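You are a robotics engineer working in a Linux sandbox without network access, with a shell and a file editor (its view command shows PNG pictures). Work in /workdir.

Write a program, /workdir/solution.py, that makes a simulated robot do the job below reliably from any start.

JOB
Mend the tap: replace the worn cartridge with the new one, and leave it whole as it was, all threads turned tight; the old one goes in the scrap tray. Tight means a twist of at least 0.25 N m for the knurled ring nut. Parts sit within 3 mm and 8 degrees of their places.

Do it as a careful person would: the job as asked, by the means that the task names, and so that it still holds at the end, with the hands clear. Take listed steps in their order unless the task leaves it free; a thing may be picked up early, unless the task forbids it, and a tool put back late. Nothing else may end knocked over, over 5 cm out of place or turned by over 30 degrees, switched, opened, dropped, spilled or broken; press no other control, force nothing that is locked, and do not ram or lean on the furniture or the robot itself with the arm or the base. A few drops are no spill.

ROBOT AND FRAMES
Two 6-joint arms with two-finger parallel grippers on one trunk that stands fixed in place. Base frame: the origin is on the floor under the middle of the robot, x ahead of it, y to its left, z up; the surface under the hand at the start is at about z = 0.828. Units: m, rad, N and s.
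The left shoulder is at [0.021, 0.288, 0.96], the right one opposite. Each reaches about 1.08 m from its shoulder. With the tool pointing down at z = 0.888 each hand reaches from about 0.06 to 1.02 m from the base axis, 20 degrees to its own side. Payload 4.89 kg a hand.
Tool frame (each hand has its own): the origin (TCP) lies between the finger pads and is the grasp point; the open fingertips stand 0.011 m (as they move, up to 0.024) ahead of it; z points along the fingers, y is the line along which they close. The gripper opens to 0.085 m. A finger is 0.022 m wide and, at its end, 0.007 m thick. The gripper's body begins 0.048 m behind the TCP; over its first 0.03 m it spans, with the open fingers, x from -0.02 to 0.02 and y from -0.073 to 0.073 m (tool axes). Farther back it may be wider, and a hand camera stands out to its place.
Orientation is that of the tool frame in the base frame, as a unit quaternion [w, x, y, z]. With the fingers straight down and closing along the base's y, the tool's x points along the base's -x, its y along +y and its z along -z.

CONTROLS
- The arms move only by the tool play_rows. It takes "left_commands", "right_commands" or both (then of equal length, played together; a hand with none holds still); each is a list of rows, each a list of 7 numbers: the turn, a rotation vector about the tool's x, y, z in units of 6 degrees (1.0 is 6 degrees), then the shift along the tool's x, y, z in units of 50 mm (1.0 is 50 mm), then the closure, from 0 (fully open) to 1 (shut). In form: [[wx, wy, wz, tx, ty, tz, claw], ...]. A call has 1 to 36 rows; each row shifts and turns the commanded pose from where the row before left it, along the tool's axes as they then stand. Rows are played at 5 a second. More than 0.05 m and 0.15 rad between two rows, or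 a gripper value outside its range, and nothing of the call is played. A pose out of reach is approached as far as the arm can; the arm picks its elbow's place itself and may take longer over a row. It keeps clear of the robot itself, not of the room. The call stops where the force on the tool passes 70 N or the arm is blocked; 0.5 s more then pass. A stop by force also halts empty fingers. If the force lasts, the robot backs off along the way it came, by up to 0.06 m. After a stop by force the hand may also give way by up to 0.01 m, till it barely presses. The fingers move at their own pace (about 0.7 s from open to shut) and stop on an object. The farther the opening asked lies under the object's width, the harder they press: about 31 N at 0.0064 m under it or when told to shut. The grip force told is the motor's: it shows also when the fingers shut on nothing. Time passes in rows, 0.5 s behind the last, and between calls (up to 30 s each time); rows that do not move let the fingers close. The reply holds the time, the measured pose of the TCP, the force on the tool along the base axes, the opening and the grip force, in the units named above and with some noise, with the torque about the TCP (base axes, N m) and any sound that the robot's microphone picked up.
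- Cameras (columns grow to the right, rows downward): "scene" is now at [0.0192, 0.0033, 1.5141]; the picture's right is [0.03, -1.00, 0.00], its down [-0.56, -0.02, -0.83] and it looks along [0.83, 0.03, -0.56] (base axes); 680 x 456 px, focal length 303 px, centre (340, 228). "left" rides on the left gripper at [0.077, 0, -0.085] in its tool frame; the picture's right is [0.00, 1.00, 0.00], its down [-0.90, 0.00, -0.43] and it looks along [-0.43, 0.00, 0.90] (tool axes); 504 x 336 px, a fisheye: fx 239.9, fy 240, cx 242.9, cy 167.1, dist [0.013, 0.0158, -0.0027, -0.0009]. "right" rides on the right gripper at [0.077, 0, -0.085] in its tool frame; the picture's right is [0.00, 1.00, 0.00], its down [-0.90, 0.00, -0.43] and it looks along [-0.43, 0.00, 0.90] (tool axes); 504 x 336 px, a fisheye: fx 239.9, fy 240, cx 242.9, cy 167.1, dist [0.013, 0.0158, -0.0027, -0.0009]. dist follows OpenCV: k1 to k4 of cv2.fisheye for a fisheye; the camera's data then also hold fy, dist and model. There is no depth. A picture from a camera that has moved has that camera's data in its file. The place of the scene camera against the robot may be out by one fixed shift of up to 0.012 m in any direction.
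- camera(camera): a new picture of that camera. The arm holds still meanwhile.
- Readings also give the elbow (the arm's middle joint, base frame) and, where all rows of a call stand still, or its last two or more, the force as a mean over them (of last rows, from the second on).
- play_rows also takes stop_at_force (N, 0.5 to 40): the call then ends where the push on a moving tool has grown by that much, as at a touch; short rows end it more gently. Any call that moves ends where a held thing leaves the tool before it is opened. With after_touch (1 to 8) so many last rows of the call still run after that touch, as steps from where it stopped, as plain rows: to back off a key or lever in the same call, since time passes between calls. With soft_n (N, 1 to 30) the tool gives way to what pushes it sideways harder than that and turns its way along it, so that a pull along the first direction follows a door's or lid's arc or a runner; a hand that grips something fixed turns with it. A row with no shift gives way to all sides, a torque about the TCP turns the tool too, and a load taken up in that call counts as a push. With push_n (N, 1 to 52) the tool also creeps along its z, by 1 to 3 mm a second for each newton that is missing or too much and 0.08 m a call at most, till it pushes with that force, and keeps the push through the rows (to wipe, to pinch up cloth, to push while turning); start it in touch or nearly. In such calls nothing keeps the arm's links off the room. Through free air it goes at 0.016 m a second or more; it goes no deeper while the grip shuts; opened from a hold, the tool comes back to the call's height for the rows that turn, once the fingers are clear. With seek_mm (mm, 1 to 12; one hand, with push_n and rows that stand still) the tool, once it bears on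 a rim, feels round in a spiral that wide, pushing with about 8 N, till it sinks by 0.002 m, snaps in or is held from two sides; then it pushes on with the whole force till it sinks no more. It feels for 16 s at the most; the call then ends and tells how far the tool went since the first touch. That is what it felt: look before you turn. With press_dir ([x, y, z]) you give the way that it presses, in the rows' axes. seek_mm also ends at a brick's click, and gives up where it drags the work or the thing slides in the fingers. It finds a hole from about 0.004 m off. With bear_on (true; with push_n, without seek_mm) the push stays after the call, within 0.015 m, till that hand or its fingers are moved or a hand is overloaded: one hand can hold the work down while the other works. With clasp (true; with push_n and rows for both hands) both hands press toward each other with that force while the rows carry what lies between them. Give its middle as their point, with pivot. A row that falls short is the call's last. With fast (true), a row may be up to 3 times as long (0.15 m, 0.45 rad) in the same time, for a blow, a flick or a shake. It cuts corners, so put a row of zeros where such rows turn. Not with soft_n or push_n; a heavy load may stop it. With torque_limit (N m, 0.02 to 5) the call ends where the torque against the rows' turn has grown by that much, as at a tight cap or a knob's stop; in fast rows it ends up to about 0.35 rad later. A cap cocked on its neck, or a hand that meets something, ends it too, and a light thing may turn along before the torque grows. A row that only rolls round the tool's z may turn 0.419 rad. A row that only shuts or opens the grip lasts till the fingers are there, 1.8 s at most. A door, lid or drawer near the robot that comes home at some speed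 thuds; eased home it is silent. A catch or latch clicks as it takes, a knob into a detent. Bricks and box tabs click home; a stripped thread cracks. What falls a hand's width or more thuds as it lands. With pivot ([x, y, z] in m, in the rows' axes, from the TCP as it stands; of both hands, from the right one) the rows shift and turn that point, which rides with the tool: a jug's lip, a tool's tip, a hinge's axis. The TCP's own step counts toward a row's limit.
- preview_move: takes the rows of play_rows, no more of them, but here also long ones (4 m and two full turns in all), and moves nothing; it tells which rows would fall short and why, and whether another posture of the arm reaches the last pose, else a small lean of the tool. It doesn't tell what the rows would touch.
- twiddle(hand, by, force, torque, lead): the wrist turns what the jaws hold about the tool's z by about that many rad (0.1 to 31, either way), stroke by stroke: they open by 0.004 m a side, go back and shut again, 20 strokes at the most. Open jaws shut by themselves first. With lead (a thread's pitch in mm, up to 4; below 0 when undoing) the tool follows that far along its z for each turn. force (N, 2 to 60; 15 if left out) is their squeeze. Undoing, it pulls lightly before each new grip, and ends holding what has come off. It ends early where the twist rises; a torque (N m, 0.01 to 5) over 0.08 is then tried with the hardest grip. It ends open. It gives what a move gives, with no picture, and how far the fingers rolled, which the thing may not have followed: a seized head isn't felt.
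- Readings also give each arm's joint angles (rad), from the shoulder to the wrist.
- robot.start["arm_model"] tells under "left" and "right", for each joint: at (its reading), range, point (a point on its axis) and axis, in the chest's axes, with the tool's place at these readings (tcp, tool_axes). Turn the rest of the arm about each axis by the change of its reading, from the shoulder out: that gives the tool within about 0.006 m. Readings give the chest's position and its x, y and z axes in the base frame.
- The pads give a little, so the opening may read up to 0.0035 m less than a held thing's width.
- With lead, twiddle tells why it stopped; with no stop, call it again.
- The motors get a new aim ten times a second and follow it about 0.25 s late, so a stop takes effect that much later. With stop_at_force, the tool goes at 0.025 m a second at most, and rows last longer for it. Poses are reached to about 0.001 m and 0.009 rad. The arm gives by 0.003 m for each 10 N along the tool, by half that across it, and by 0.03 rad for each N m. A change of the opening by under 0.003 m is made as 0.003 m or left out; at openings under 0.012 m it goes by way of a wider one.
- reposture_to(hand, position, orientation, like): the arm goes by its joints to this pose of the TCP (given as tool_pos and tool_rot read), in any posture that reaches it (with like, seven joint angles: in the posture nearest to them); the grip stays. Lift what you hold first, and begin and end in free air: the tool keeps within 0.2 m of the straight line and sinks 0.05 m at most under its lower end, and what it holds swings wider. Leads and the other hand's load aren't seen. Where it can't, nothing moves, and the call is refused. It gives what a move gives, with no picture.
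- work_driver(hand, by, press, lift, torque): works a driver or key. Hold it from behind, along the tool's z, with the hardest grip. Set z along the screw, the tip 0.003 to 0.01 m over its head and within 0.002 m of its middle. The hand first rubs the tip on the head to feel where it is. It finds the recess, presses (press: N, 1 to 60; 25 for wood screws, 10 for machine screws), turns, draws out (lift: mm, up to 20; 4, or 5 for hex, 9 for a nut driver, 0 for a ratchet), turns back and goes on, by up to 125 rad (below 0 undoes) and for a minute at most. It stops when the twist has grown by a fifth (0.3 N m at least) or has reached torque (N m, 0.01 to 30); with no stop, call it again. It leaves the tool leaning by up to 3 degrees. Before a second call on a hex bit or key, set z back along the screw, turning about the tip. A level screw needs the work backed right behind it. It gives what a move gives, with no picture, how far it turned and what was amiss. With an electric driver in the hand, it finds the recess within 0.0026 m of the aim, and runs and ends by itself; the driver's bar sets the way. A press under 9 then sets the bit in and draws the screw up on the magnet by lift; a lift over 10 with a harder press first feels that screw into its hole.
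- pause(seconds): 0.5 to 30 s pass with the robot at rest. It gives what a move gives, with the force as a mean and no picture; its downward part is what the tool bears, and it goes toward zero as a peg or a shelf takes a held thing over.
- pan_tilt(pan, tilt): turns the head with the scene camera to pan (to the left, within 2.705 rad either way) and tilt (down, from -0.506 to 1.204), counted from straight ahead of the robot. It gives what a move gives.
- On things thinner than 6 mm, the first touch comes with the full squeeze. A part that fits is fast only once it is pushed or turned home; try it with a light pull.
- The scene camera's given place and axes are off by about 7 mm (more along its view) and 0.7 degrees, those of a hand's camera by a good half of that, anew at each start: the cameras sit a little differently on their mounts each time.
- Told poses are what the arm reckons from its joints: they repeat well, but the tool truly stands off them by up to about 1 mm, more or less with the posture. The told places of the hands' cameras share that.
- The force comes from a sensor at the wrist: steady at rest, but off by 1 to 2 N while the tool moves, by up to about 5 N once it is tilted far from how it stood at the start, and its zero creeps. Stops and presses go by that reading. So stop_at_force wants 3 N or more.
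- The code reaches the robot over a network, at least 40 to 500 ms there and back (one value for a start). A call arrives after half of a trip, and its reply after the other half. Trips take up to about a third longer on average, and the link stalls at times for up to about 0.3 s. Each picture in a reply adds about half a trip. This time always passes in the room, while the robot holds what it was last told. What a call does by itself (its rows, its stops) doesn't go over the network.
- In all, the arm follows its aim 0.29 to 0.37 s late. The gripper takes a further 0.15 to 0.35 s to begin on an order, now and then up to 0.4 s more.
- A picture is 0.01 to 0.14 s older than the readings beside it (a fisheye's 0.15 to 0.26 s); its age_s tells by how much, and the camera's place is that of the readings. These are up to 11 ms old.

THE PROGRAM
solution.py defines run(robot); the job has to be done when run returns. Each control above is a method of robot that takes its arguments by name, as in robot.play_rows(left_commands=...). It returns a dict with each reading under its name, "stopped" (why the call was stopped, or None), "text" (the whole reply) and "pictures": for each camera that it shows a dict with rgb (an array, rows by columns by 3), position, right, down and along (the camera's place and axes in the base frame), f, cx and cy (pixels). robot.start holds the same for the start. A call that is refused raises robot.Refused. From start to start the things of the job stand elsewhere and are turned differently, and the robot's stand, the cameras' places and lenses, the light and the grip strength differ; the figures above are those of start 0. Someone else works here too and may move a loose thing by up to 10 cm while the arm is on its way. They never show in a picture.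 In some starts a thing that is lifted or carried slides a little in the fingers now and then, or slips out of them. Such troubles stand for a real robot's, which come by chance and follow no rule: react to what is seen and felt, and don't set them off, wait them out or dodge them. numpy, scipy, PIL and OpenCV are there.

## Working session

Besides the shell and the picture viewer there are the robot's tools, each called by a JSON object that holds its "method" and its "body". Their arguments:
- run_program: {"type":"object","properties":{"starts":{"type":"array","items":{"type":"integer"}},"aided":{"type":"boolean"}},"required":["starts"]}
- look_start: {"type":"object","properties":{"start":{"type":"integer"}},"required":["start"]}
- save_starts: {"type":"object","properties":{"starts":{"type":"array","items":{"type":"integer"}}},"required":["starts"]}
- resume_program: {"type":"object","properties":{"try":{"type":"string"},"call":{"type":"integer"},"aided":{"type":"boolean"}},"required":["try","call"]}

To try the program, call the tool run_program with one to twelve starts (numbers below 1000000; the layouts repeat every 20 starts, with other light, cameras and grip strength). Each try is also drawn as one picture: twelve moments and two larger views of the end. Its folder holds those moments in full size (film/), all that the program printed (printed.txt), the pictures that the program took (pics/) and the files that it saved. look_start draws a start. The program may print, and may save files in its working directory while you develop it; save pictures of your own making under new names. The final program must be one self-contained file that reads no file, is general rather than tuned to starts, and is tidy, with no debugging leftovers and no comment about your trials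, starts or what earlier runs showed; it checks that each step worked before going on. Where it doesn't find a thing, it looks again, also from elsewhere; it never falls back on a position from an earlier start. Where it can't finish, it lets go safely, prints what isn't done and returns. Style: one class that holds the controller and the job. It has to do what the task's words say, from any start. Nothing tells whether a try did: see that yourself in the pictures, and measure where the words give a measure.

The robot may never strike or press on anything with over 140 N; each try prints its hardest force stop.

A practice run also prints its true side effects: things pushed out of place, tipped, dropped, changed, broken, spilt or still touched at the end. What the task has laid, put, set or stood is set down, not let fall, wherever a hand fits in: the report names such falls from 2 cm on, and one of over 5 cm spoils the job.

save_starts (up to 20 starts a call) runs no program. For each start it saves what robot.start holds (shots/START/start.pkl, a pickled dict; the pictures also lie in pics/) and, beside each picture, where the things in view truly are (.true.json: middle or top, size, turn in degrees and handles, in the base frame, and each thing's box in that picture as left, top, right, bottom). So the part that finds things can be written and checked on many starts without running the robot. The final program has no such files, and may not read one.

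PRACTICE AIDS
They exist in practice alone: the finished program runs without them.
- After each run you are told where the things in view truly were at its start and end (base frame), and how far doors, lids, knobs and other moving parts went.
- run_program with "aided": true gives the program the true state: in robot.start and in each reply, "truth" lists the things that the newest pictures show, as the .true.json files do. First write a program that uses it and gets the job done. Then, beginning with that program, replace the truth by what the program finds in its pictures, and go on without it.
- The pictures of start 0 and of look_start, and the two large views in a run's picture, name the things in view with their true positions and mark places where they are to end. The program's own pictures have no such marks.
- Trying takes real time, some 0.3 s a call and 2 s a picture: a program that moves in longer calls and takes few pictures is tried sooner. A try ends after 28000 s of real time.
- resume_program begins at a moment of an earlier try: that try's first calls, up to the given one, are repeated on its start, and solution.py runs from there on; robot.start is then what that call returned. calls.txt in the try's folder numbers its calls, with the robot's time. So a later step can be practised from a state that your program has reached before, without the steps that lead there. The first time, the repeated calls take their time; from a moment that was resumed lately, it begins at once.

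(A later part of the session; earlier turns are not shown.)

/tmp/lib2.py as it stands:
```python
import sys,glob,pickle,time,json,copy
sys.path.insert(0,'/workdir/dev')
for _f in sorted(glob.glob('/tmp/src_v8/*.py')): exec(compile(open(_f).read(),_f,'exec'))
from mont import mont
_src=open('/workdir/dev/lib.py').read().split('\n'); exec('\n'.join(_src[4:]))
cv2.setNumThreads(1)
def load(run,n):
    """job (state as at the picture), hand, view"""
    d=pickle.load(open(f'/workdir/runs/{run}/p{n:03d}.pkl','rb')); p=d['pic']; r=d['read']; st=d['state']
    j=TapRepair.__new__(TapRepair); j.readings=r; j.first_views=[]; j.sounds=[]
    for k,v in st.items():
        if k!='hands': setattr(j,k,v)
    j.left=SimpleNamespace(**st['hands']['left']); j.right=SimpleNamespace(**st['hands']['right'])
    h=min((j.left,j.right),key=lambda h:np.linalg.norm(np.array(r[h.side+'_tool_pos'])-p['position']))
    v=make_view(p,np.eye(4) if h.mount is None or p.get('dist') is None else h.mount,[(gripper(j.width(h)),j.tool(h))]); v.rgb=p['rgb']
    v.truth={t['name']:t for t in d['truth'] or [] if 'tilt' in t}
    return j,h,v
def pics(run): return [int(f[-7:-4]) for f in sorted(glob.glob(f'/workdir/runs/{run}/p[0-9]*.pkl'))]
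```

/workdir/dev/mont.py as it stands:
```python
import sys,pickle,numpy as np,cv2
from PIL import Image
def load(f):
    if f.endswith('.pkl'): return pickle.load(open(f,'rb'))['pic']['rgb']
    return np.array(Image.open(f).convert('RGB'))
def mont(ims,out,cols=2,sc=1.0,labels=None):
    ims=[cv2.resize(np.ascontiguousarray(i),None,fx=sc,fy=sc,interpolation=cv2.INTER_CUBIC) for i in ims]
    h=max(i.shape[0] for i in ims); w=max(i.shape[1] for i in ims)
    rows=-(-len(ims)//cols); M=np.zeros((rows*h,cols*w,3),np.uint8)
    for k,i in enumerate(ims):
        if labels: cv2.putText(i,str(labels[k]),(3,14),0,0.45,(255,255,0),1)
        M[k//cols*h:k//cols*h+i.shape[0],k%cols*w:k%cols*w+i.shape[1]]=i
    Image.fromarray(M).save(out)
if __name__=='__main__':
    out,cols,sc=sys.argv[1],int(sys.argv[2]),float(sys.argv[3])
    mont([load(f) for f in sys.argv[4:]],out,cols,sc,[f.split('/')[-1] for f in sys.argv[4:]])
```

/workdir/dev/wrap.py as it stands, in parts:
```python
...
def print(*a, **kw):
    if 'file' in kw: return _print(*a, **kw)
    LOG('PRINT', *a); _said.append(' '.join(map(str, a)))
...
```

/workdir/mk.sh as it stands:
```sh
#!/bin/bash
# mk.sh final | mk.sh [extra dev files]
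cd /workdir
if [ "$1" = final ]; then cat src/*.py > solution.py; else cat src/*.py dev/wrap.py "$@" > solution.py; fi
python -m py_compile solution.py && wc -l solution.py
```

```bash
cd /workdir; cat dev/judge.py; cat dev/wrap.py; cat dev/lib2.py; cat dev/mkres.py
```

```text
import sys,json,glob,re,numpy as np
for run in sys.argv[1:]:
    L=[json.loads(l) for l in open(run+'/truth.jsonl')]; first={}; last={}
    for r in L:
        for k,v in r['things'].items(): first.setdefault(k,v); last[k]=v
    out=[]
    for k in ('cover dome','tap lever','spare mixer tap','scrap tray','tap parts tray'):
        a,b=np.array(first[k]),np.array(last[k]); out.append('%s %.0fmm %.0fdeg'%(k.split()[-1][:5],1e3*np.linalg.norm(a[:3]-b[:3]),abs((a[3]-b[3]+180)%360-180) if 'dome' not in k else 0))
    w,s=np.array(last['worn cartridge']),np.array(last['scrap tray']); out.append('worn %.0fmm z%.3f'%(1e3*np.linalg.norm(w[:2]-s[:2]),w[2]))
    log=open(run+'/log.txt').read()
    print(run.split('/')[-1],'|'.join(out),'t%.0f'%L[-1]['t']); 
    for m in re.findall(r'(\d+) t\s*\d+\s+PRINT (?:Trouble while trying to )?(.*)',log):
        if 'mended' not in m[1] and 'is tight' not in m[1]: print('     ',*m)


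# ==== dev wrapper (never in the final file)
import json, pickle, time as _time, traceback, functools
cv2.setNumThreads(1)
np.set_printoptions(precision=1, suppress=True, linewidth=200)
_log = open('log.txt', 'w'); _tr = open('truth.jsonl', 'w')
_S = SimpleNamespace(job=None, known={}, t=0, n=0, depth=0, pic=0)
_TN={'tap':'spare mixer tap','lever':'tap lever','dome':'cover dome','nut':'knurled ring nut','new cartridge':'new cartridge','worn cartridge':'worn cartridge','parts tray':'tap parts tray','scrap tray':'scrap tray'}
_OFF={'tap':(-.031,.0675),'lever':(-.0325,.0175),'dome':(0,.0155),'nut':(0,.008),'new cartridge':(-.0015,.036),'worn cartridge':(-.0015,.036),'parts tray':(0,.0065),'scrap tray':(0,.015)}
def LOG(*a): print('%3d t%3.0f' % (_S.n, _S.t), ' ' * _S.depth, *a, file=_log, flush=True)
def _err(name, where):
    t = _S.known.get(_TN[name])
    if not t: return ''
    c = carry(where, np.array([_OFF[name][0], 0, _OFF[name][1]]))
    return 'err %s yaw %.1f tilt %.1f/%d' % ((c - t['centre']) / MM, np.degrees(wrap(yaw_of(where) - np.radians(t['yaw'] + 90))), np.degrees(np.arccos(np.clip(where[2, 2], -1, 1))), t['tilt'])
class _Proxy:
    def __init__(s, r): s.r = r; s.start = r.start; s.Refused = r.Refused; s.note(r.start)
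    def note(s, o):
        _S.t = o.get('time_s', _S.t)
        th = {t['name']: t for t in o.get('truth') or [] if 'tilt' in t}; _S.known.update(th)
        print(json.dumps(dict(n=_S.n, t=o.get('time_s'), L=o.get('left_tool_pos'), Lq=o.get('left_tool_rot'), Lw=o.get('left_gripper_width'), R=o.get('right_tool_pos'), Rq=o.get('right_tool_rot'), Rw=o.get('right_gripper_width'), heard=o.get('heard'), stopped=o.get('stopped'), things={n: t['centre'] + [t['yaw'], t['tilt']] for n, t in th.items()})), file=_tr, flush=True)
    def __getattr__(s, name):
        def call(**kw):
            o = getattr(s.r, name)(**kw); _S.n += 1; s.note(o)
            if name == 'camera':
                j = _S.job; _S.pic += 1
                pickle.dump(dict(pic=o['pictures'][kw['camera']], truth=list(_S.known.values()), read={k: v for k, v in j.readings.items() if k != 'pictures'}, state=_state(j)), open('p%03d.pkl' % _S.n, 'wb'))
            elif name == 'play_rows':
                h = 'left' if 'left_commands' in kw else 'right'; opt = {k: v for k, v in kw.items() if 'commands' not in k}
                rows = np.array(kw[h + '_commands'])
                if opt or o['stopped'] or o.get('heard') or np.any(rows[:, :6]):
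                    LOG('.', h[0], len(rows), *['%s=%s' % (k[:6], v) for k, v in opt.items()], 'at', np.array(o[h + '_tool_pos']) / MM, 'F', np.array(o[h + '_contact_force']), 'Tz', o[h + '_ft_torque'][2], 'w%.1f' % (o[h + '_gripper_width'] / MM), (o['stopped'] or '').split('): ')[-1][:34], o.get('heard') or '')
            return o
        return call
def _state(j):
    return dict(places=dict(j.places), stack=list(j.stack), strayed=set(j.strayed), engaged=j.engaged, setbacks=j.setbacks, hands={h.side: {k: v for k, v in vars(h).items() if k != 'views'} for h in (j.left, j.right)})
def _trace(name, after=None):
    f = getattr(TapRepair, name)
    def g(self, *a, **kw):
        args = [x if isinstance(x, str) else x.side for x in a if isinstance(x, str) or hasattr(x, 'side')]
        if not after: LOG('>', name, *args)
        _S.depth += 1; t = _time.process_time()
        try: r = f(self, *a, **kw)
        except RuntimeError as e:
            if not hasattr(e, 'told'): e.told = 1; LOG('!!', e)
            raise
        finally: _S.depth -= 1
        if after: LOG('=', name, *args, after(self, r, *a), 'cpu%.0f' % (_time.process_time() - t))
        return r
    setattr(TapRepair, name, g)
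_search = search
def search(*a, **kw):
    r = _search(*a, **kw); _S.q = r[0]; return r
for _n in ('survey', 'find', 'scan', 'pick_up', 'put_down', 'unscrew', 'offer', 'scrap', 'check_scrap', 'screw_on', 'press_on', 'any_grip', 'stand_up', 'recover', 'note_slip'):
    if hasattr(TapRepair, _n): _trace(_n)
_trace('measure', lambda s, r, v, n, *a: '%s q%.2f %s' % (r, _S.q, _err(n, s.places[n])))
_trace('spot', lambda s, r, v, n, *a: '%s q%.2f %s' % (r, _S.q, (s.places[n][:3, 3] / MM, _err(n, s.places[n])) if r else ''))
_mg = TapRepair.measure_grip
def _mg2(s, h, v):
    _S.prior = _err(h.holds, s.tool(h) @ h.grip); _mg(s, h, v)
TapRepair.measure_grip = _mg2
_trace('measure_grip', lambda s, r, h, v: '%s q%.2f grip %s %s %s PRIOR %s' % (h.holds, match(v, [(SHAPES[h.holds], s.tool(h) @ h.grip)])[0], h.grip[:3, 3] / MM, np.degrees(h.grip[:2, 2]), _err(h.holds, s.tool(h) @ h.grip), _S.prior[4:]))
_trace('calibrate', lambda s, r, h, t: '%s %s %s' % (h.mount[:3, 3] / MM, rotation_vector(h.mount) / MM, _err('tap', s.places['tap'])))
_trace('twist', lambda s, r, h: '%.2f nut yaw %s' % (r, _S.known.get(_TN['nut'], {}).get('yaw')))
_trace('gap', lambda s, r, h: '%.1f' % (r / MM))
_trace('inspect', lambda s, r, h, n, w: 'at %s q%.2f %s' % (w / MM, r[0], _err(n, r[1]) if r[1] is not None else ''))
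_match = match
def match(*a, **kw):
    r = _match(*a, **kw); _S.m = r[0]; return r
_fit = fit
def fit(views, groups, *a, **kw):
    _fit(views, groups, *a, **kw); _S.g = groups[0]
_trace('confirm', lambda s, r, h, n: 'q%.2f dz %.1f %s' % (_S.m, (_S.g.pose[2, 3] - s.seat(n)[2, 3]) / MM, _err(n, _S.g.pose)))
_print = print
_said = []
def print(*a, **kw):
    if 'file' in kw: return _print(*a, **kw)
    LOG('PRINT', *a); _said.append(' '.join(map(str, a)))
def run(robot):
    _S.job = TapRepair(_Proxy(robot))
    try: MAIN(_S.job)
    except Exception:
        LOG(traceback.format_exc()); _print(traceback.format_exc()[-900:])
    _print('t', _S.t, 'calls', _S.n, 'cpu %.0f' % _time.process_time(), 'troubles', sum('Trouble' in s for s in _said), _said[-1][:100] if _said else '')
def MAIN(job): job.run()
import sys,glob,pickle,time,json,copy
sys.path.insert(0,'/workdir/dev')
for _f in sorted(glob.glob('/workdir/src/*.py')): exec(compile(open(_f).read(),_f,'exec'))
from mont import mont
_src=open('/workdir/dev/lib.py').read().split('\n'); exec('\n'.join(_src[4:]))
cv2.setNumThreads(1)
def load(run,n):
    """job (state as at the picture), hand, view"""
    d=pickle.load(open(f'/workdir/runs/{run}/p{n:03d}.pkl','rb')); p=d['pic']; r=d['read']; st=d['state']
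    j=TapRepair.__new__(TapRepair); j.readings=r; j.first_views=[]; j.sounds=[]; j.tried=[]
    for k,v in st.items():
        if k!='hands': setattr(j,k,v)
    j.left=SimpleNamespace(**st['hands']['left']); j.right=SimpleNamespace(**st['hands']['right'])
    h=min((j.left,j.right),key=lambda h:np.linalg.norm(np.array(r[h.side+'_tool_pos'])-p['position']))
    v=make_view(p,np.eye(4) if h.mount is None or p.get('dist') is None else h.mount,[(gripper(j.width(h)),j.tool(h))]); v.rgb=p['rgb']
    v.truth={t['name']:t for t in d['truth'] or [] if 'tilt' in t}
    return j,h,v
def pics(run): return [int(f[-7:-4]) for f in sorted(glob.glob(f'/workdir/runs/{run}/p[0-9]*.pkl'))]
"""mkres.py RUN PKL 'python body'  -> dev/res.py"""
import pickle,sys,numpy as np
st=pickle.load(open(f'runs/{sys.argv[1]}/p{int(sys.argv[2]):03d}.pkl','rb'))['state']
def conv(x):
    if isinstance(x,np.ndarray): return 'np.array(%r)'%x.tolist()
    if isinstance(x,dict): return '{'+', '.join('%r: %s'%(k,conv(v)) for k,v in x.items())+'}'
    return repr(x)
open('dev/res.py','w').write('''

# ==== dev: resume
_ST = %s
_init = TapRepair.__init__
def _init2(self, robot):
    robot.start = dict(robot.start, arm_model={k: v['model'] for k, v in _ST['hands'].items()})
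    _init(self, robot)
TapRepair.__init__ = _init2
def MAIN(job):
    for k, v in _ST.items():
        if k != 'hands': setattr(job, k, v)
    for h in (job.left, job.right): vars(h).update(_ST['hands'][h.side])
    %s
    job.withdraw(job.right); job.withdraw(job.left); print('DONE')
''' % (conv(st), sys.argv[3]))
```

```bash
cd /workdir; python dev/judge.py runs/046_* runs/047_* runs/049_* 2>&1 | cut -c1-170; ls runs/048_start2019/pics | tail -12
```

```text
046_start220 dome 0mm 0deg|lever 0mm 1deg|tap 0mm 0deg|tray 0mm 0deg|tray 0mm 0deg|worn 2mm z0.868 t730
      227 screw the ring nut tight: the nut slipped out of the fingers
046_start221 dome 1mm 0deg|lever 0mm 0deg|tap 0mm 1deg|tray 0mm 0deg|tray 1mm 0deg|worn 1mm z0.868 t919
      70 take off the lever: the lever slipped out of the fingers
      242 put the worn cartridge in the scrap tray: the worn cartridge slipped out of the fingers
046_start222 dome 0mm 0deg|lever 0mm 0deg|tap 1mm 0deg|tray 0mm 0deg|tray 0mm 0deg|worn 2mm z0.868 t711
046_start223 dome 0mm 0deg|lever 0mm 0deg|tap 1mm 0deg|tray 0mm 0deg|tray 0mm 0deg|worn 1mm z0.868 t726
      218 screw the ring nut tight: the fingers did not shut on the nut
046_start224 dome 0mm 0deg|lever 0mm 0deg|tap 1mm 0deg|tray 0mm 0deg|tray 0mm 0deg|worn 3mm z0.868 t669
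046_start225 dome 0mm 0deg|lever 0mm 1deg|tap 0mm 0deg|tray 0mm 0deg|tray 0mm 0deg|worn 1mm z0.868 t746
046_start226 dome 0mm 0deg|lever 1mm 1deg|tap 0mm 0deg|tray 0mm 0deg|tray 0mm 0deg|worn 1mm z0.868 t676
046_start227 dome 0mm 0deg|lever 0mm 0deg|tap 0mm 0deg|tray 0mm 0deg|tray 0mm 0deg|worn 1mm z0.868 t705
046_start228 dome 0mm 0deg|lever 0mm 1deg|tap 0mm 0deg|tray 0mm 0deg|tray 0mm 0deg|worn 1mm z0.868 t661
046_start229 dome 0mm 0deg|lever 1mm 1deg|tap 0mm 0deg|tray 0mm 0deg|tray 0mm 0deg|worn 0mm z0.868 t782
      65 take off the lever: the lever does not come free
      239 screw the ring nut tight: the fingers did not shut on the nut
046_start230 dome 0mm 0deg|lever 0mm 1deg|tap 0mm 0deg|tray 0mm 0deg|tray 0mm 0deg|worn 2mm z0.868 t680
046_start231 dome 1mm 0deg|lever 0mm 0deg|tap 0mm 0deg|tray 0mm 0deg|tray 0mm 0deg|worn 0mm z0.868 t690
047_start232 dome 0mm 0deg|lever 0mm 1deg|tap 0mm 0deg|tray 0mm 0deg|tray 0mm 0deg|worn 1mm z0.868 t840
      222 screw the ring nut tight: the fingers did not shut on the nut
047_start233 dome 0mm 0deg|lever 0mm 0deg|tap 0mm 0deg|tray 0mm 0deg|tray 0mm 0deg|worn 1mm z0.868 t715
047_start234 dome 0mm 0deg|lever 0mm 1deg|tap 1mm 0deg|tray 0mm 0deg|tray 0mm 0deg|worn 1mm z0.868 t675
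047_start235 dome 1mm 0deg|lever 1mm 1deg|tap 0mm 0deg|tray 0mm 0deg|tray 0mm 0deg|worn 1mm z0.868 t680
047_start236 dome 0mm 0deg|lever 1mm 0deg|tap 0mm 0deg|tray 0mm 0deg|tray 0mm 0deg|worn 1mm z0.868 t663
047_start237 dome 0mm 0deg|lever 1mm 0deg|tap 0mm 0deg|tray 0mm 0deg|tray 0mm 0deg|worn 4mm z0.868 t750
      171 put the worn cartridge in the scrap tray: the worn cartridge slipped out of the fingers
047_start238 dome 0mm 0deg|lever 0mm 0deg|tap 0mm 0deg|tray 0mm 0deg|tray 0mm 0deg|worn 1mm z0.868 t664
047_start239 dome 0mm 0deg|lever 0mm 1deg|tap 0mm 0deg|tray 0mm 0deg|tray 0mm 0deg|worn 1mm z0.868 t684
047_start240 dome 0mm 0deg|lever 0mm 1deg|tap 0mm 0deg|tray 0mm 0deg|tray 0mm 0deg|worn 1mm z0.868 t668
047_start241 dome 0mm 0deg|lever 0mm 1deg|tap 0mm 0deg|tray 0mm 0deg|tray 0mm 0deg|worn 2mm z0.868 t810
      224 screw the ring nut tight: the nut slipped out of the fingers
047_start242 dome 0mm 0deg|lever 0mm 0deg|tap 1mm 0deg|tray 0mm 0deg|tray 0mm 0deg|worn 2mm z0.868 t690
047_start243 dome 0mm 0deg|lever 0mm 1deg|tap 1mm 0deg|tray 0mm 0deg|tray 0mm 0deg|worn 1mm z0.868 t702
049_start2013 dome 0mm 0deg|lever 217mm 134deg|tap 1mm 0deg|tray 0mm 0deg|tray 0mm 0deg|worn 2mm z0.868 t1400
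      169 take off the lever: the left hand fell short of its aim
      190 take off the lever: the lever cannot be gripped where it stands
      283 take off the ring nut: the left hand fell short of its aim
430_left.json
430_left.png
437_left.json
437_left.png
448_left.json
448_left.png
453_left.json
453_left.png
464_left.json
464_left.png
470_right.json
470_right.png
```

```bash
cd /workdir; python dev/mont.py view/a.png 2 1.5 runs/048_start2019/pics/437_left.png runs/048_start2019/pics/448_left.png runs/048_start2019/pics/453_left.png runs/048_start2019/pics/464_left.png; for n in 430 437 448 453 464; do python -c "
import json,numpy as np
d=json.load(open('runs/048_start2019/pics/${n}_left.json')); print($n, np.round(d['position'],4), np.round(np.degrees(np.arctan2(d['right'][1],d['right'][0])),2), np.round(d['along'],3))"; done
```

```text
430 [0.7645 0.2101 1.0001] -121.06 [-0.58   0.35  -0.736]
437 [0.6393 0.2822 1.0235] 114.18 [ 0.393  0.06  -0.918]
448 [0.6089 0.0864 1.1367] 100.78 [ 0.423  0.076 -0.903]
453 [0.6078 0.087  1.112 ] 99.15 [ 0.433  0.073 -0.899]
464 [0.6074 0.0894 1.1257] 97.65 [ 0.429  0.059 -0.901]
```

View /workdir/view/a.png

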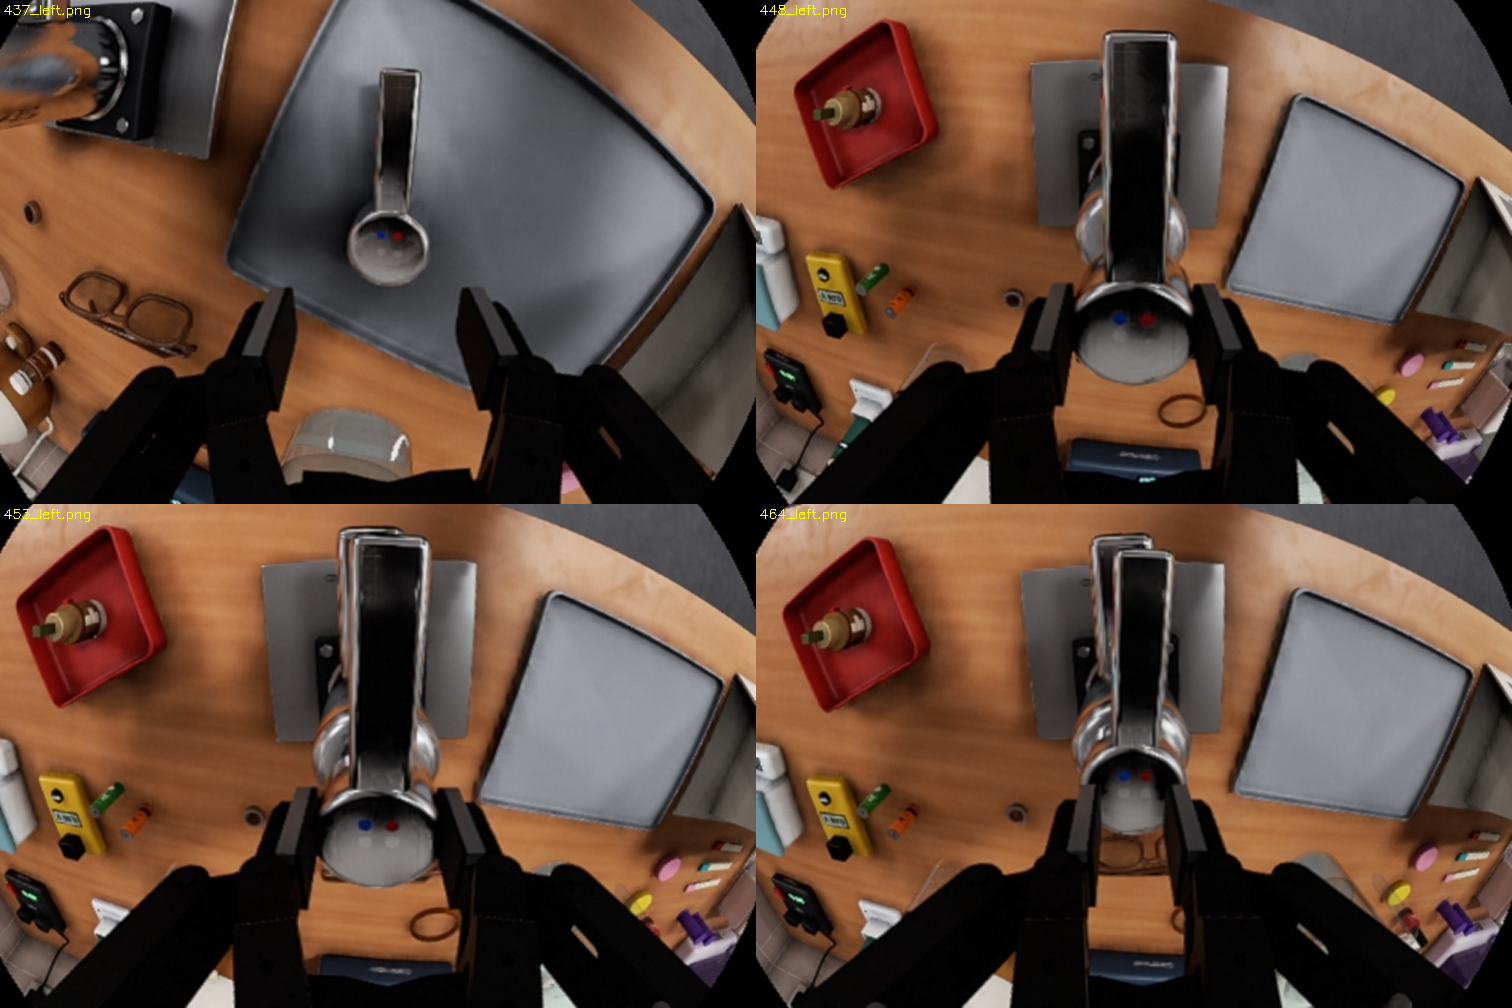

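```bash
cd /workdir; ./mk.sh
```

```text
1585 solution.py
```

{"method": "run_program", "body": {"starts": [2019,2013,1006,244,245,246,247,248,249,250,251,252], "aided": true}}

```text
start 2019: the program ran to its end; ended at 725 s after 342 calls; force stops 0; side effects: none; picture: runs/050_start2019/film.png
truly, at the start (base frame, m): spare mixer tap middle [0.653, 0.095, 0.895], turned -80.0 degrees; new cartridge middle [0.756, 0.247, 0.868], turned -6.0 degrees; cover dome middle [0.683, 0.101, 0.964], turned -80.0 degrees; tap lever middle [0.651, 0.095, 0.999], turned -80.0 degrees; scrap tray top [0.652, -0.159, 0.832], turned -63.0 degrees
truly, at the end (base frame, m): spare mixer tap middle [0.653, 0.095, 0.895], turned -80.0 degrees; cover dome middle [0.683, 0.1, 0.964], turned -79.0 degrees; tap lever middle [0.651, 0.095, 0.999], turned -80.0 degrees; worn cartridge middle [0.652, -0.16, 0.868], turned -94.0 degrees; scrap tray top [0.652, -0.159, 0.832], turned -63.0 degrees
truly, parts that move: battery tester test button slides from 0 (shut) to 3 (open) mm: -0 at the start, -0 to -0 on the way, -0 at the end; ultraviolet box lid turns from 0 (shut) to 100 (open) degrees: -0 at the start, -0 to -0 on the way, -0 at the end; top right bench drawer slides from 0 (shut) to 380 (open) mm: 0 at the start, 0 to 0 on the way, 0 at the end; wax warmer heat dial turns from 0 (shut) to 180 (open) degrees: 0 at the start, 0 to 0 on the way, 0 at the end; top centre bench drawer slides from 0 (shut) to 380 (open) mm: 0 at the start, 0 to 0 on the way, 0 at the end; middle centre bench drawer slides from 0 (shut) to 380 (open) mm: 0 at the start, 0 to 0 on the way, 0 at the end; ultrasonic cleaner start button slides from 0 (shut)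 to 3 (open) mm: -0 at the start, -0 to -0 on the way, -0 at the end
t 724.6 calls 342 cpu 45 troubles 0 The tap is mended.

start 2013: the program ran to its end; ended at 662 s after 341 calls; force stops 0; side effects: none; picture: runs/050_start2013/film.png
truly, at the start (base frame, m): spare mixer tap middle [0.525, -0.046, 0.895], turned -88.0 degrees; new cartridge middle [0.606, 0.16, 0.868], turned -132.0 degrees; cover dome middle [0.556, -0.045, 0.964], turned -88.0 degrees; tap lever middle [0.524, -0.046, 0.999], turned -88.0 degrees; scrap tray top [0.578, -0.284, 0.832], turned -101.0 degrees; scrap tray middle [0.578, -0.284, 0.843], turned -101.0 degrees; tap parts tray middle [0.56, 0.258, 0.834], turned -93.0 degrees; rechargeable battery middle [0.73, -0.25, 0.853], turned -80.0 degrees; reading glasses middle [0.76, 0.05, 0.849], turned -78.0 degrees; battery tester test button middle [0.746, -0.334, 0.851], slid to -0.0 (shut 0.0, open 0.003); rechargeable battery middle [0.75, -0.215, 0.853], turned -80.0 degrees
truly, at the end (base frame, m): spare mixer tap middle [0.526, -0.046, 0.895], turned -88.0 degrees; cover dome middle [0.556, -0.045, 0.964], turned -88.0 degrees; tap lever middle [0.524, -0.046, 0.999], turned -88.0 degrees; worn cartridge middle [0.579, -0.283, 0.868], turned -102.0 degrees; scrap tray top [0.578, -0.284, 0.832], turned -101.0 degrees; mixer tap leaflet middle [0.561, 0.729, 0.961], turned -87.0 degrees
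truly, parts that move: battery tester test button slides from 0 (shut) to 3 (open) mm: -0 at the start, -0 to -0 on the way, -0 at the end; ultraviolet box lid turns from 0 (shut) to 100 (open) degrees: -0 at the start, -0 to -0 on the way, -0 at the end; ultraviolet box start button slides from 0 (shut) to 3 (open) mm: -0 at the start, -0 to -0 on the way, -0 at the end; wax warmer heat dial turns from 0 (shut) to 180 (open) degrees: 0 at the start, 0 to 0 on the way, 0 at the end; top centre bench drawer slides from 0 (shut) to 380 (open) mm: 0 at the start, 0 to 0 on the way, 0 at the end; middle centre bench drawer slides from 0 (shut) to 380 (open) mm: 0 at the start, 0 to 0 on the way, 0 at the end; top right bench drawer slides from 0 (shut) to 380 (open) mm: 0 at the start, 0 to 0 on the way, 0 at the end
t 662.1 calls 341 cpu 40 troubles 0 The tap is mended.

start 1006: the program ran to its end; ended at 690 s after 337 calls; force stops 0; side effects: none; picture: runs/050_start1006/film.png
truly, at the start (base frame, m): spare mixer tap middle [0.6, 0.034, 0.895], turned -71.0 degrees; new cartridge middle [0.527, 0.221, 0.868], turned 68.0 degrees; cover dome middle [0.629, 0.044, 0.964], turned -71.0 degrees; tap lever middle [0.599, 0.033, 0.999], turned -71.0 degrees; scrap tray top [0.668, -0.175, 0.832], turned -82.0 degrees; scrap tray middle [0.668, -0.175, 0.843], turned -82.0 degrees; rechargeable battery middle [0.78, -0.15, 0.853], turned -80.0 degrees; battery tester test button middle [0.796, -0.234, 0.851], slid to -0.0 (shut 0.0, open 0.003)
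truly, at the end (base frame, m): spare mixer tap middle [0.6, 0.034, 0.895], turned -71.0 degrees; cover dome middle [0.629, 0.044, 0.964], turned -72.0 degrees; tap lever middle [0.599, 0.033, 0.999], turned -70.0 degrees; worn cartridge middle [0.67, -0.176, 0.868], turned -82.0 degrees; scrap tray top [0.668, -0.175, 0.832], turned -82.0 degrees
truly, parts that move: battery tester test button slides from 0 (shut) to 3 (open) mm: -0 at the start, -0 to -0 on the way, -0 at the end; scent diffuser mist button slides from 0 (shut) to 3 (open) mm: -0 at the start, -0 to -0 on the way, -0 at the end; ultraviolet box lid turns from 0 (shut) to 100 (open) degrees: -0 at the start, -0 to -0 on the way, -0 at the end; electric toothbrush power button slides from 0 (shut) to 3 (open) mm: -0 at the start, -0 to -0 on the way, -0 at the end; top centre bench drawer slides from 0 (shut) to 380 (open) mm: 0 at the start, 0 to 0 on the way, 0 at the end; wax warmer heat dial turns from 0 (shut) to 180 (open) degrees: 0 at the start, 0 to 0 on the way, 0 at the end; middle centre bench drawer slides from 0 (shut) to 380 (open) mm: 0 at the start, 0 to 0 on the way, 0 at the end; ultrasonic cleaner start button slides from 0 (shut) to 3 (open) mm: -0 at the start, -0 to -0 on the way, -0 at the end
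t 690.0 calls 337 cpu 45 troubles 0 The tap is mended.

start 244: the program ran to its end; ended at 1299 s after 513 calls; force stops 0; side effects: none; picture: runs/050_start244/film.png
truly, at the start (base frame, m): spare mixer tap middle [0.559, 0.069, 0.895], turned -59.0 degrees; new cartridge middle [0.585, 0.251, 0.868], turned 61.0 degrees; cover dome middle [0.585, 0.085, 0.964], turned -59.0 degrees; tap lever middle [0.557, 0.068, 0.999], turned -59.0 degrees; scrap tray top [0.511, -0.137, 0.832], turned -99.0 degrees; tap parts tray middle [0.564, 0.34, 0.834], turned -90.0 degrees; scrap tray middle [0.511, -0.137, 0.843], turned -99.0 degrees; measuring jug middle [0.79, 0.37, 0.9], turned 110.0 degrees; reading glasses middle [0.76, 0.15, 0.849], turned -78.0 degrees
truly, at the end (base frame, m): spare mixer tap middle [0.559, 0.069, 0.895], turned -59.0 degrees; cover dome middle [0.585, 0.085, 0.964], turned -59.0 degrees; tap lever middle [0.557, 0.069, 0.999], turned -59.0 degrees; worn cartridge middle [0.511, -0.141, 0.868], turned -70.0 degrees; scrap tray top [0.511, -0.137, 0.832], turned -99.0 degrees; mixer tap leaflet middle [0.563, 0.708, 0.961], turned -95.0 degrees
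truly, parts that move: battery tester test button slides from 0 (shut) to 3 (open) mm: -0 at the start, -0 to -0 on the way, -0 at the end; ultraviolet box lid turns from 0 (shut) to 100 (open) degrees: -0 at the start, -0 to -0 on the way, -0 at the end; wax warmer heat dial turns from 0 (shut) to 180 (open) degrees: 0 at the start, 0 to 0 on the way, 0 at the end; top centre bench drawer slides from 0 (shut) to 380 (open) mm: 0 at the start, 0 to 0 on the way, 0 at the end; middle centre bench drawer slides from 0 (shut) to 380 (open) mm: 0 at the start, 0 to 0 on the way, 0 at the end; top right bench drawer slides from 0 (shut) to 380 (open) mm: 0 at the start, 0 to 0 on the way, 0 at the end; ultrasonic cleaner start button slides from 0 (shut) to 3 (open) mm: -0 at the start, -0 to -0 on the way, -0 at the end
t 1299.1 calls 513 cpu 472 troubles 2 The tap is mended.

start 245: the program ran to its end; ended at 662 s after 345 calls; force stops 0; side effects: none; picture: runs/050_start245/film.png
truly, at the start (base frame, m): spare mixer tap middle [0.602, 0.007, 0.895], turned -111.0 degrees; new cartridge middle [0.557, 0.187, 0.868], turned 175.0 degrees; cover dome middle [0.631, -0.004, 0.964], turned -111.0 degrees; tap lever middle [0.6, 0.008, 0.999], turned -111.0 degrees; scrap tray top [0.529, -0.236, 0.832], turned -81.0 degrees; tap parts tray middle [0.564, 0.279, 0.834], turned -92.0 degrees; scrap tray middle [0.529, -0.236, 0.843], turned -81.0 degrees; rechargeable battery middle [0.73, -0.2, 0.853], turned -80.0 degrees; measuring jug middle [0.79, 0.32, 0.9], turned 110.0 degrees; battery tester test button middle [0.746, -0.284, 0.851], slid to -0.0 (shut 0.0, open 0.003); rechargeable battery middle [0.75, -0.165, 0.853], turned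 -80.0 degrees
truly, at the end (base frame, m): spare mixer tap middle [0.602, 0.007, 0.895], turned -111.0 degrees; cover dome middle [0.631, -0.004, 0.964], turned -111.0 degrees; tap lever middle [0.6, 0.008, 0.999], turned -111.0 degrees; worn cartridge middle [0.53, -0.235, 0.868], turned -112.0 degrees; scrap tray top [0.529, -0.236, 0.832], turned -81.0 degrees; mixer tap leaflet middle [0.573, 0.66, 0.961], turned -92.0 degrees
truly, parts that move: battery tester test button slides from 0 (shut) to 3 (open) mm: -0 at the start, -0 to -0 on the way, -0 at the end; scent diffuser mist button slides from 0 (shut) to 3 (open) mm: -0 at the start, -0 to -0 on the way, -0 at the end; ultraviolet box lid turns from 0 (shut) to 100 (open) degrees: -0 at the start, -0 to -0 on the way, -0 at the end; top right bench drawer slides from 0 (shut) to 380 (open) mm: 0 at the start, 0 to 0 on the way, 0 at the end; ultraviolet box start button slides from 0 (shut) to 3 (open) mm: -0 at the start, -0 to -0 on the way, -0 at the end; top centre bench drawer slides from 0 (shut) to 380 (open) mm: 0 at the start, 0 to 0 on the way, 0 at the end; wax warmer heat dial turns from 0 (shut) to 180 (open) degrees: 0 at the start, 0 to 0 on the way, 0 at the end
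t 661.5 calls 345 cpu 45 troubles 0 The tap is mended.

start 246: the program ran to its end; ended at 683 s after 340 calls; force stops 0; side effects: none; picture: runs/050_start246/film.png
truly, at the start (base frame, m): spare mixer tap middle [0.6, 0.034, 0.895], turned -71.0 degrees; new cartridge middle [0.527, 0.222, 0.868], turned 68.0 degrees; cover dome middle [0.629, 0.044, 0.964], turned -71.0 degrees; tap lever middle [0.599, 0.033, 0.999], turned -71.0 degrees; scrap tray top [0.668, -0.175, 0.832], turned -82.0 degrees; scrap tray middle [0.668, -0.175, 0.843], turned -82.0 degrees
truly, at the end (base frame, m): spare mixer tap middle [0.6, 0.034, 0.895], turned -71.0 degrees; cover dome middle [0.629, 0.044, 0.964], turned -71.0 degrees; tap lever middle [0.599, 0.034, 0.999], turned -71.0 degrees; worn cartridge middle [0.669, -0.176, 0.868], turned -82.0 degrees; scrap tray top [0.668, -0.175, 0.832], turned -82.0 degrees
truly, parts that move: battery tester test button slides from 0 (shut) to 3 (open) mm: -0 at the start, -0 to -0 on the way, -0 at the end; ultraviolet box lid turns from 0 (shut) to 100 (open) degrees: -0 at the start, -0 to -0 on the way, -0 at the end; top centre bench drawer slides from 0 (shut) to 380 (open) mm: 0 at the start, 0 to 0 on the way, 0 at the end; wax warmer heat dial turns from 0 (shut) to 180 (open) degrees: 0 at the start, 0 to 0 on the way, 0 at the end; middle centre bench drawer slides from 0 (shut) to 380 (open) mm: 0 at the start, 0 to 0 on the way, 0 at the end; ultrasonic cleaner start button slides from 0 (shut) to 3 (open) mm: -0 at the start, -0 to -0 on the way, -0 at the end; top right bench drawer slides from 0 (shut) to 380 (open) mm: 0 at the start, 0 to 0 on the way, 0 at the end; electric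 toothbrush power button slides from 0 (shut) to 3 (open) mm: -0 at the start, -0 to -0 on the way, -0 at the end
t 682.8 calls 340 cpu 45 troubles 0 The tap is mended.

start 247: the program ran to its end; ended at 685 s after 337 calls; force stops 0; side effects: none; picture: runs/050_start247/film.png
truly, at the start (base frame, m): spare mixer tap middle [0.57, -0.034, 0.895], turned -89.0 degrees; new cartridge middle [0.537, 0.172, 0.868], turned 77.0 degrees; cover dome middle [0.601, -0.034, 0.964], turned -89.0 degrees; tap lever middle [0.568, -0.034, 0.999], turned -89.0 degrees; scrap tray top [0.523, -0.234, 0.832], turned -71.0 degrees; scrap tray middle [0.523, -0.234, 0.843], turned -71.0 degrees; tap parts tray middle [0.51, 0.276, 0.834], turned -96.0 degrees; rechargeable battery middle [0.68, -0.2, 0.853], turned -80.0 degrees; battery tester test button middle [0.696, -0.284, 0.851], slid to -0.0 (shut 0.0, open 0.003); rechargeable battery middle [0.7, -0.165, 0.853], turned -80.0 degrees; reading glasses middle [0.71, 0.1, 0.849], turned -78.0 degrees; battery tester middle [0.73, -0.28, 0.848], turned -84.0 degrees; measuring jug middle [0.74, 0.32, 0.9], turned 110.0 degrees
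truly, at the end (base frame, m): spare mixer tap middle [0.57, -0.034, 0.895], turned -89.0 degrees; cover dome middle [0.601, -0.034, 0.964], turned -89.0 degrees; tap lever middle [0.568, -0.034, 0.999], turned -90.0 degrees; worn cartridge middle [0.523, -0.234, 0.868], turned -102.0 degrees; scrap tray top [0.523, -0.234, 0.832], turned -71.0 degrees; mixer tap leaflet middle [0.531, 0.767, 0.961], turned -88.0 degrees
truly, parts that move: battery tester test button slides from 0 (shut) to 3 (open) mm: -0 at the start, -0 to -0 on the way, -0 at the end; scent diffuser lid turns from 0 (shut) to 110 (open) degrees: -0 at the start, -0 to -0 on the way, -0 at the end; scent diffuser mist button slides from 0 (shut) to 3 (open) mm: -0 at the start, -0 to -0 on the way, -0 at the end; ultraviolet box lid turns from 0 (shut) to 100 (open) degrees: -0 at the start, -0 to -0 on the way, -0 at the end; ultraviolet box start button slides from 0 (shut) to 3 (open) mm: -0 at the start, -0 to -0 on the way, -0 at the end; top centre bench drawer slides from 0 (shut) to 380 (open) mm: 0 at the start, 0 to 0 on the way, 0 at the end; wax warmer heat dial turns from 0 (shut) to 180 (open) degrees: 0 at the start, 0 to 0 on the way, 0 at the end; ultrasonic cleaner start button slides from 0 (shut) to 3 (open) mm: -0 at the start, -0 to -0 on the way, -0 at the end
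t 685.2 calls 337 cpu 46 troubles 0 The tap is mended.

start 248: the program ran to its end; ended at 689 s after 334 calls; force stops 0; side effects: none; picture: runs/050_start248/film.png
truly, at the start (base frame, m): spare mixer tap middle [0.689, -0.102, 0.895], turned -101.0 degrees; new cartridge middle [0.693, 0.104, 0.868], turned 131.0 degrees; cover dome middle [0.719, -0.108, 0.964], turned -101.0 degrees; tap lever middle [0.687, -0.102, 0.999], turned -101.0 degrees; scrap tray top [0.714, -0.354, 0.832], turned -99.0 degrees; tap parts tray middle [0.678, 0.194, 0.834], turned -86.0 degrees
truly, at the end (base frame, m): spare mixer tap middle [0.689, -0.102, 0.895], turned -101.0 degrees; cover dome middle [0.719, -0.108, 0.964], turned -102.0 degrees; tap lever middle [0.687, -0.102, 0.999], turned -100.0 degrees; worn cartridge middle [0.715, -0.355, 0.868], turned -99.0 degrees; scrap tray top [0.714, -0.354, 0.832], turned -99.0 degrees
truly, parts that move: battery tester test button slides from 0 (shut) to 3 (open) mm: -0 at the start, -0 to -0 on the way, -0 at the end; scent diffuser lid turns from 0 (shut) to 110 (open) degrees: -0 at the start, -0 to -0 on the way, -0 at the end; scent diffuser mist button slides from 0 (shut) to 3 (open) mm: -0 at the start, -0 to -0 on the way, -0 at the end; ultraviolet box lid turns from 0 (shut) to 100 (open) degrees: -0 at the start, -0 to -0 on the way, -0 at the end; ultraviolet box start button slides from 0 (shut) to 3 (open) mm: -0 at the start, -0 to -0 on the way, -0 at the end; wax warmer heat dial turns from 0 (shut) to 180 (open) degrees: 0 at the start, 0 to 0 on the way, 0 at the end; top centre bench drawer slides from 0 (shut) to 380 (open) mm: 0 at the start, 0 to 0 on the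 way, 0 at the end; middle centre bench drawer slides from 0 (shut) to 380 (open) mm: 0 at the start, 0 to 0 on the way, 0 at the end
t 688.6 calls 334 cpu 42 troubles 0 The tap is mended.

start 249: the program ran to its end; ended at 687 s after 338 calls; force stops 0; side effects: none; picture: runs/050_start249/film.png
truly, at the start (base frame, m): spare mixer tap middle [0.527, 0.045, 0.895], turned -120.0 degrees; new cartridge middle [0.555, 0.212, 0.868], turned 61.0 degrees; cover dome middle [0.554, 0.03, 0.964], turned -120.0 degrees; tap lever middle [0.525, 0.046, 0.999], turned -120.0 degrees; scrap tray top [0.553, -0.192, 0.832], turned -100.0 degrees; tap parts tray middle [0.507, 0.316, 0.834], turned -84.0 degrees; scrap tray middle [0.553, -0.192, 0.843], turned -100.0 degrees; measuring jug middle [0.74, 0.37, 0.9], turned 110.0 degrees
truly, at the end (base frame, m): spare mixer tap middle [0.527, 0.045, 0.895], turned -120.0 degrees; cover dome middle [0.554, 0.03, 0.964], turned -120.0 degrees; tap lever middle [0.526, 0.046, 0.999], turned -120.0 degrees; worn cartridge middle [0.553, -0.193, 0.868], turned -132.0 degrees; scrap tray top [0.553, -0.192, 0.832], turned -100.0 degrees; mixer tap leaflet middle [0.505, 0.701, 0.961], turned -88.0 degrees
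truly, parts that move: battery tester test button slides from 0 (shut) to 3 (open) mm: -0 at the start, -0 to -0 on the way, -0 at the end; ultraviolet box lid turns from 0 (shut) to 100 (open) degrees: -0 at the start, -0 to -0 on the way, -0 at the end; ultraviolet box start button slides from 0 (shut) to 3 (open) mm: -0 at the start, -0 to -0 on the way, -0 at the end; top centre bench drawer slides from 0 (shut) to 380 (open) mm: 0 at the start, 0 to 0 on the way, 0 at the end; wax warmer heat dial turns from 0 (shut) to 180 (open) degrees: 0 at the start, 0 to 0 on the way, 0 at the end; middle centre bench drawer slides from 0 (shut) to 380 (open) mm: 0 at the start, 0 to 0 on the way, 0 at the end; top right bench drawer slides from 0 (shut) to 380 (open) mm: 0 at the start, 0 to 0 on the way, 0 at the end
t 686.7 calls 338 cpu 42 troubles 0 The tap is mended.

start 250: the program ran to its end; ended at 718 s after 335 calls; force stops 0; side effects: none; picture: runs/050_start250/film.png
truly, at the start (base frame, m): spare mixer tap middle [0.579, -0.041, 0.895], turned -65.0 degrees; new cartridge middle [0.528, 0.145, 0.868], turned 158.0 degrees; cover dome middle [0.607, -0.028, 0.964], turned -65.0 degrees; tap lever middle [0.578, -0.042, 0.999], turned -65.0 degrees; scrap tray top [0.508, -0.296, 0.832], turned -82.0 degrees; scrap tray middle [0.508, -0.296, 0.843], turned -82.0 degrees; tap parts tray middle [0.554, 0.247, 0.834], turned -86.0 degrees; rechargeable battery middle [0.73, -0.25, 0.853], turned -80.0 degrees; rechargeable battery middle [0.75, -0.215, 0.853], turned -80.0 degrees; measuring jug middle [0.79, 0.27, 0.9], turned 110.0 degrees; battery tester test button middle [0.746, -0.334, 0.851], slid to -0.0 (shut 0.0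, open 0.003); silver ring middle [0.73, -0.09, 0.832], turned -90.0 degrees; battery tester middle [0.78, -0.33, 0.848], turned -84.0 degrees; reading glasses middle [0.76, 0.05, 0.849], turned -78.0 degrees
truly, at the end (base frame, m): spare mixer tap middle [0.579, -0.041, 0.895], turned -65.0 degrees; cover dome middle [0.607, -0.028, 0.964], turned -61.0 degrees; tap lever middle [0.578, -0.041, 0.999], turned -65.0 degrees; worn cartridge middle [0.508, -0.298, 0.868], turned -53.0 degrees; scrap tray top [0.508, -0.296, 0.832], turned -82.0 degrees; mixer tap leaflet middle [0.576, 0.698, 0.961], turned -87.0 degrees
truly, parts that move: battery tester test button slides from 0 (shut) to 3 (open) mm: -0 at the start, -0 to -0 on the way, -0 at the end; ultraviolet box lid turns from 0 (shut) to 100 (open) degrees: -0 at the start, -0 to -0 on the way, -0 at the end; ultraviolet box start button slides from 0 (shut) to 3 (open) mm: -0 at the start, -0 to -0 on the way, -0 at the end; top centre bench drawer slides from 0 (shut) to 380 (open) mm: 0 at the start, 0 to 0 on the way, 0 at the end; wax warmer heat dial turns from 0 (shut) to 180 (open) degrees: 0 at the start, 0 to 0 on the way, 0 at the end; ultrasonic cleaner start button slides from 0 (shut) to 3 (open) mm: -0 at the start, -0 to -0 on the way, -0 at the end; middle centre bench drawer slides from 0 (shut) to 380 (open) mm: 0 at the start, 0 to 0 on the way, 0 at the end; top right bench drawer slides from 0 (shut) to 380 (open) mm: 0 at the start, 0 to 0 on the way, 0 at the end
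t 718.2 calls 335 cpu 40 troubles 0 The tap is mended.

start 251: the program ran to its end; ended at 680 s after 339 calls; force stops 0; side effects: none; picture: runs/050_start251/film.png
truly, at the start (base frame, m): spare mixer tap middle [0.504, -0.056, 0.895], turned -117.0 degrees; new cartridge middle [0.484, 0.132, 0.868], turned 77.0 degrees; cover dome middle [0.532, -0.069, 0.964], turned -117.0 degrees; tap lever middle [0.503, -0.055, 0.999], turned -117.0 degrees; scrap tray top [0.546, -0.292, 0.832], turned -82.0 degrees; scrap tray middle [0.546, -0.292, 0.843], turned -82.0 degrees; rechargeable battery middle [0.68, -0.25, 0.853], turned -80.0 degrees; rechargeable battery middle [0.7, -0.215, 0.853], turned -80.0 degrees; battery tester test button middle [0.696, -0.334, 0.851], slid to -0.0 (shut 0.0, open 0.003); battery tester middle [0.73, -0.33, 0.848], turned -84.0 degrees; silver ring middle [0.68, -0.09, 0.832], turned -90.0 degrees; rinsing cup middle [0.8, -0.17, 0.874], turned -90.0 degrees; tap parts tray middle [0.512, 0.208, 0.834], turned -94.0 degrees
truly, at the end (base frame, m): spare mixer tap middle [0.504, -0.056, 0.895], turned -117.0 degrees; cover dome middle [0.532, -0.069, 0.964], turned -116.0 degrees; tap lever middle [0.502, -0.055, 0.999], turned -116.0 degrees; worn cartridge middle [0.546, -0.291, 0.868], turned -113.0 degrees; scrap tray top [0.546, -0.292, 0.832], turned -82.0 degrees; mixer tap leaflet middle [0.531, 0.653, 0.961], turned -90.0 degrees
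truly, parts that move: battery tester test button slides from 0 (shut) to 3 (open) mm: -0 at the start, -0 to -0 on the way, -0 at the end; ultraviolet box lid turns from 0 (shut) to 100 (open) degrees: -0 at the start, -0 to -0 on the way, -0 at the end; ultraviolet box start button slides from 0 (shut) to 3 (open) mm: -0 at the start, -0 to -0 on the way, -0 at the end; top centre bench drawer slides from 0 (shut) to 380 (open) mm: 0 at the start, 0 to 0 on the way, 0 at the end; wax warmer heat dial turns from 0 (shut) to 180 (open) degrees: 0 at the start, 0 to 0 on the way, 0 at the end; middle centre bench drawer slides from 0 (shut) to 380 (open) mm: 0 at the start, 0 to 0 on the way, 0 at the end; top right bench drawer slides from 0 (shut) to 380 (open) mm: 0 at the start, 0 to 0 on the way, 0 at the end
t 679.5 calls 339 cpu 43 troubles 0 The tap is mended.

start 252: the program ran to its end; ended at 661 s after 328 calls; force stops 0; side effects: none; picture: runs/050_start252/film.png
truly, at the start (base frame, m): spare mixer tap middle [0.613, 0.008, 0.895], turned -71.0 degrees; new cartridge middle [0.595, 0.217, 0.868], turned 36.0 degrees; cover dome middle [0.642, 0.018, 0.964], turned -71.0 degrees; tap lever middle [0.611, 0.008, 0.999], turned -71.0 degrees; scrap tray top [0.597, -0.205, 0.832], turned -122.0 degrees; tap parts tray middle [0.614, 0.29, 0.834], turned -90.0 degrees; measuring jug middle [0.84, 0.32, 0.9], turned 110.0 degrees; reading glasses middle [0.81, 0.1, 0.849], turned -78.0 degrees
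truly, at the end (base frame, m): spare mixer tap middle [0.613, 0.008, 0.895], turned -71.0 degrees; cover dome middle [0.642, 0.018, 0.964], turned -71.0 degrees; tap lever middle [0.611, 0.008, 0.999], turned -72.0 degrees; worn cartridge middle [0.598, -0.205, 0.868], turned -62.0 degrees; scrap tray top [0.597, -0.205, 0.832], turned -122.0 degrees
truly, parts that move: battery tester test button slides from 0 (shut) to 3 (open) mm: -0 at the start, -0 to -0 on the way, -0 at the end; ultraviolet box lid turns from 0 (shut) to 100 (open) degrees: -0 at the start, -0 to -0 on the way, -0 at the end; top centre bench drawer slides from 0 (shut) to 380 (open) mm: 0 at the start, 0 to 0 on the way, 0 at the end; wax warmer heat dial turns from 0 (shut) to 180 (open) degrees: 0 at the start, 0 to 0 on the way, 0 at the end; middle centre bench drawer slides from 0 (shut) to 380 (open) mm: 0 at the start, 0 to 0 on the way, 0 at the end; ultrasonic cleaner start button slides from 0 (shut) to 3 (open) mm: -0 at the start, -0 to -0 on the way, -0 at the end; top right bench drawer slides from 0 (shut) to 380 (open) mm: 0 at the start, 0 to 0 on the way, 0 at the end
t 661.2 calls 328 cpu 43 troubles 0 The tap is mended.
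```

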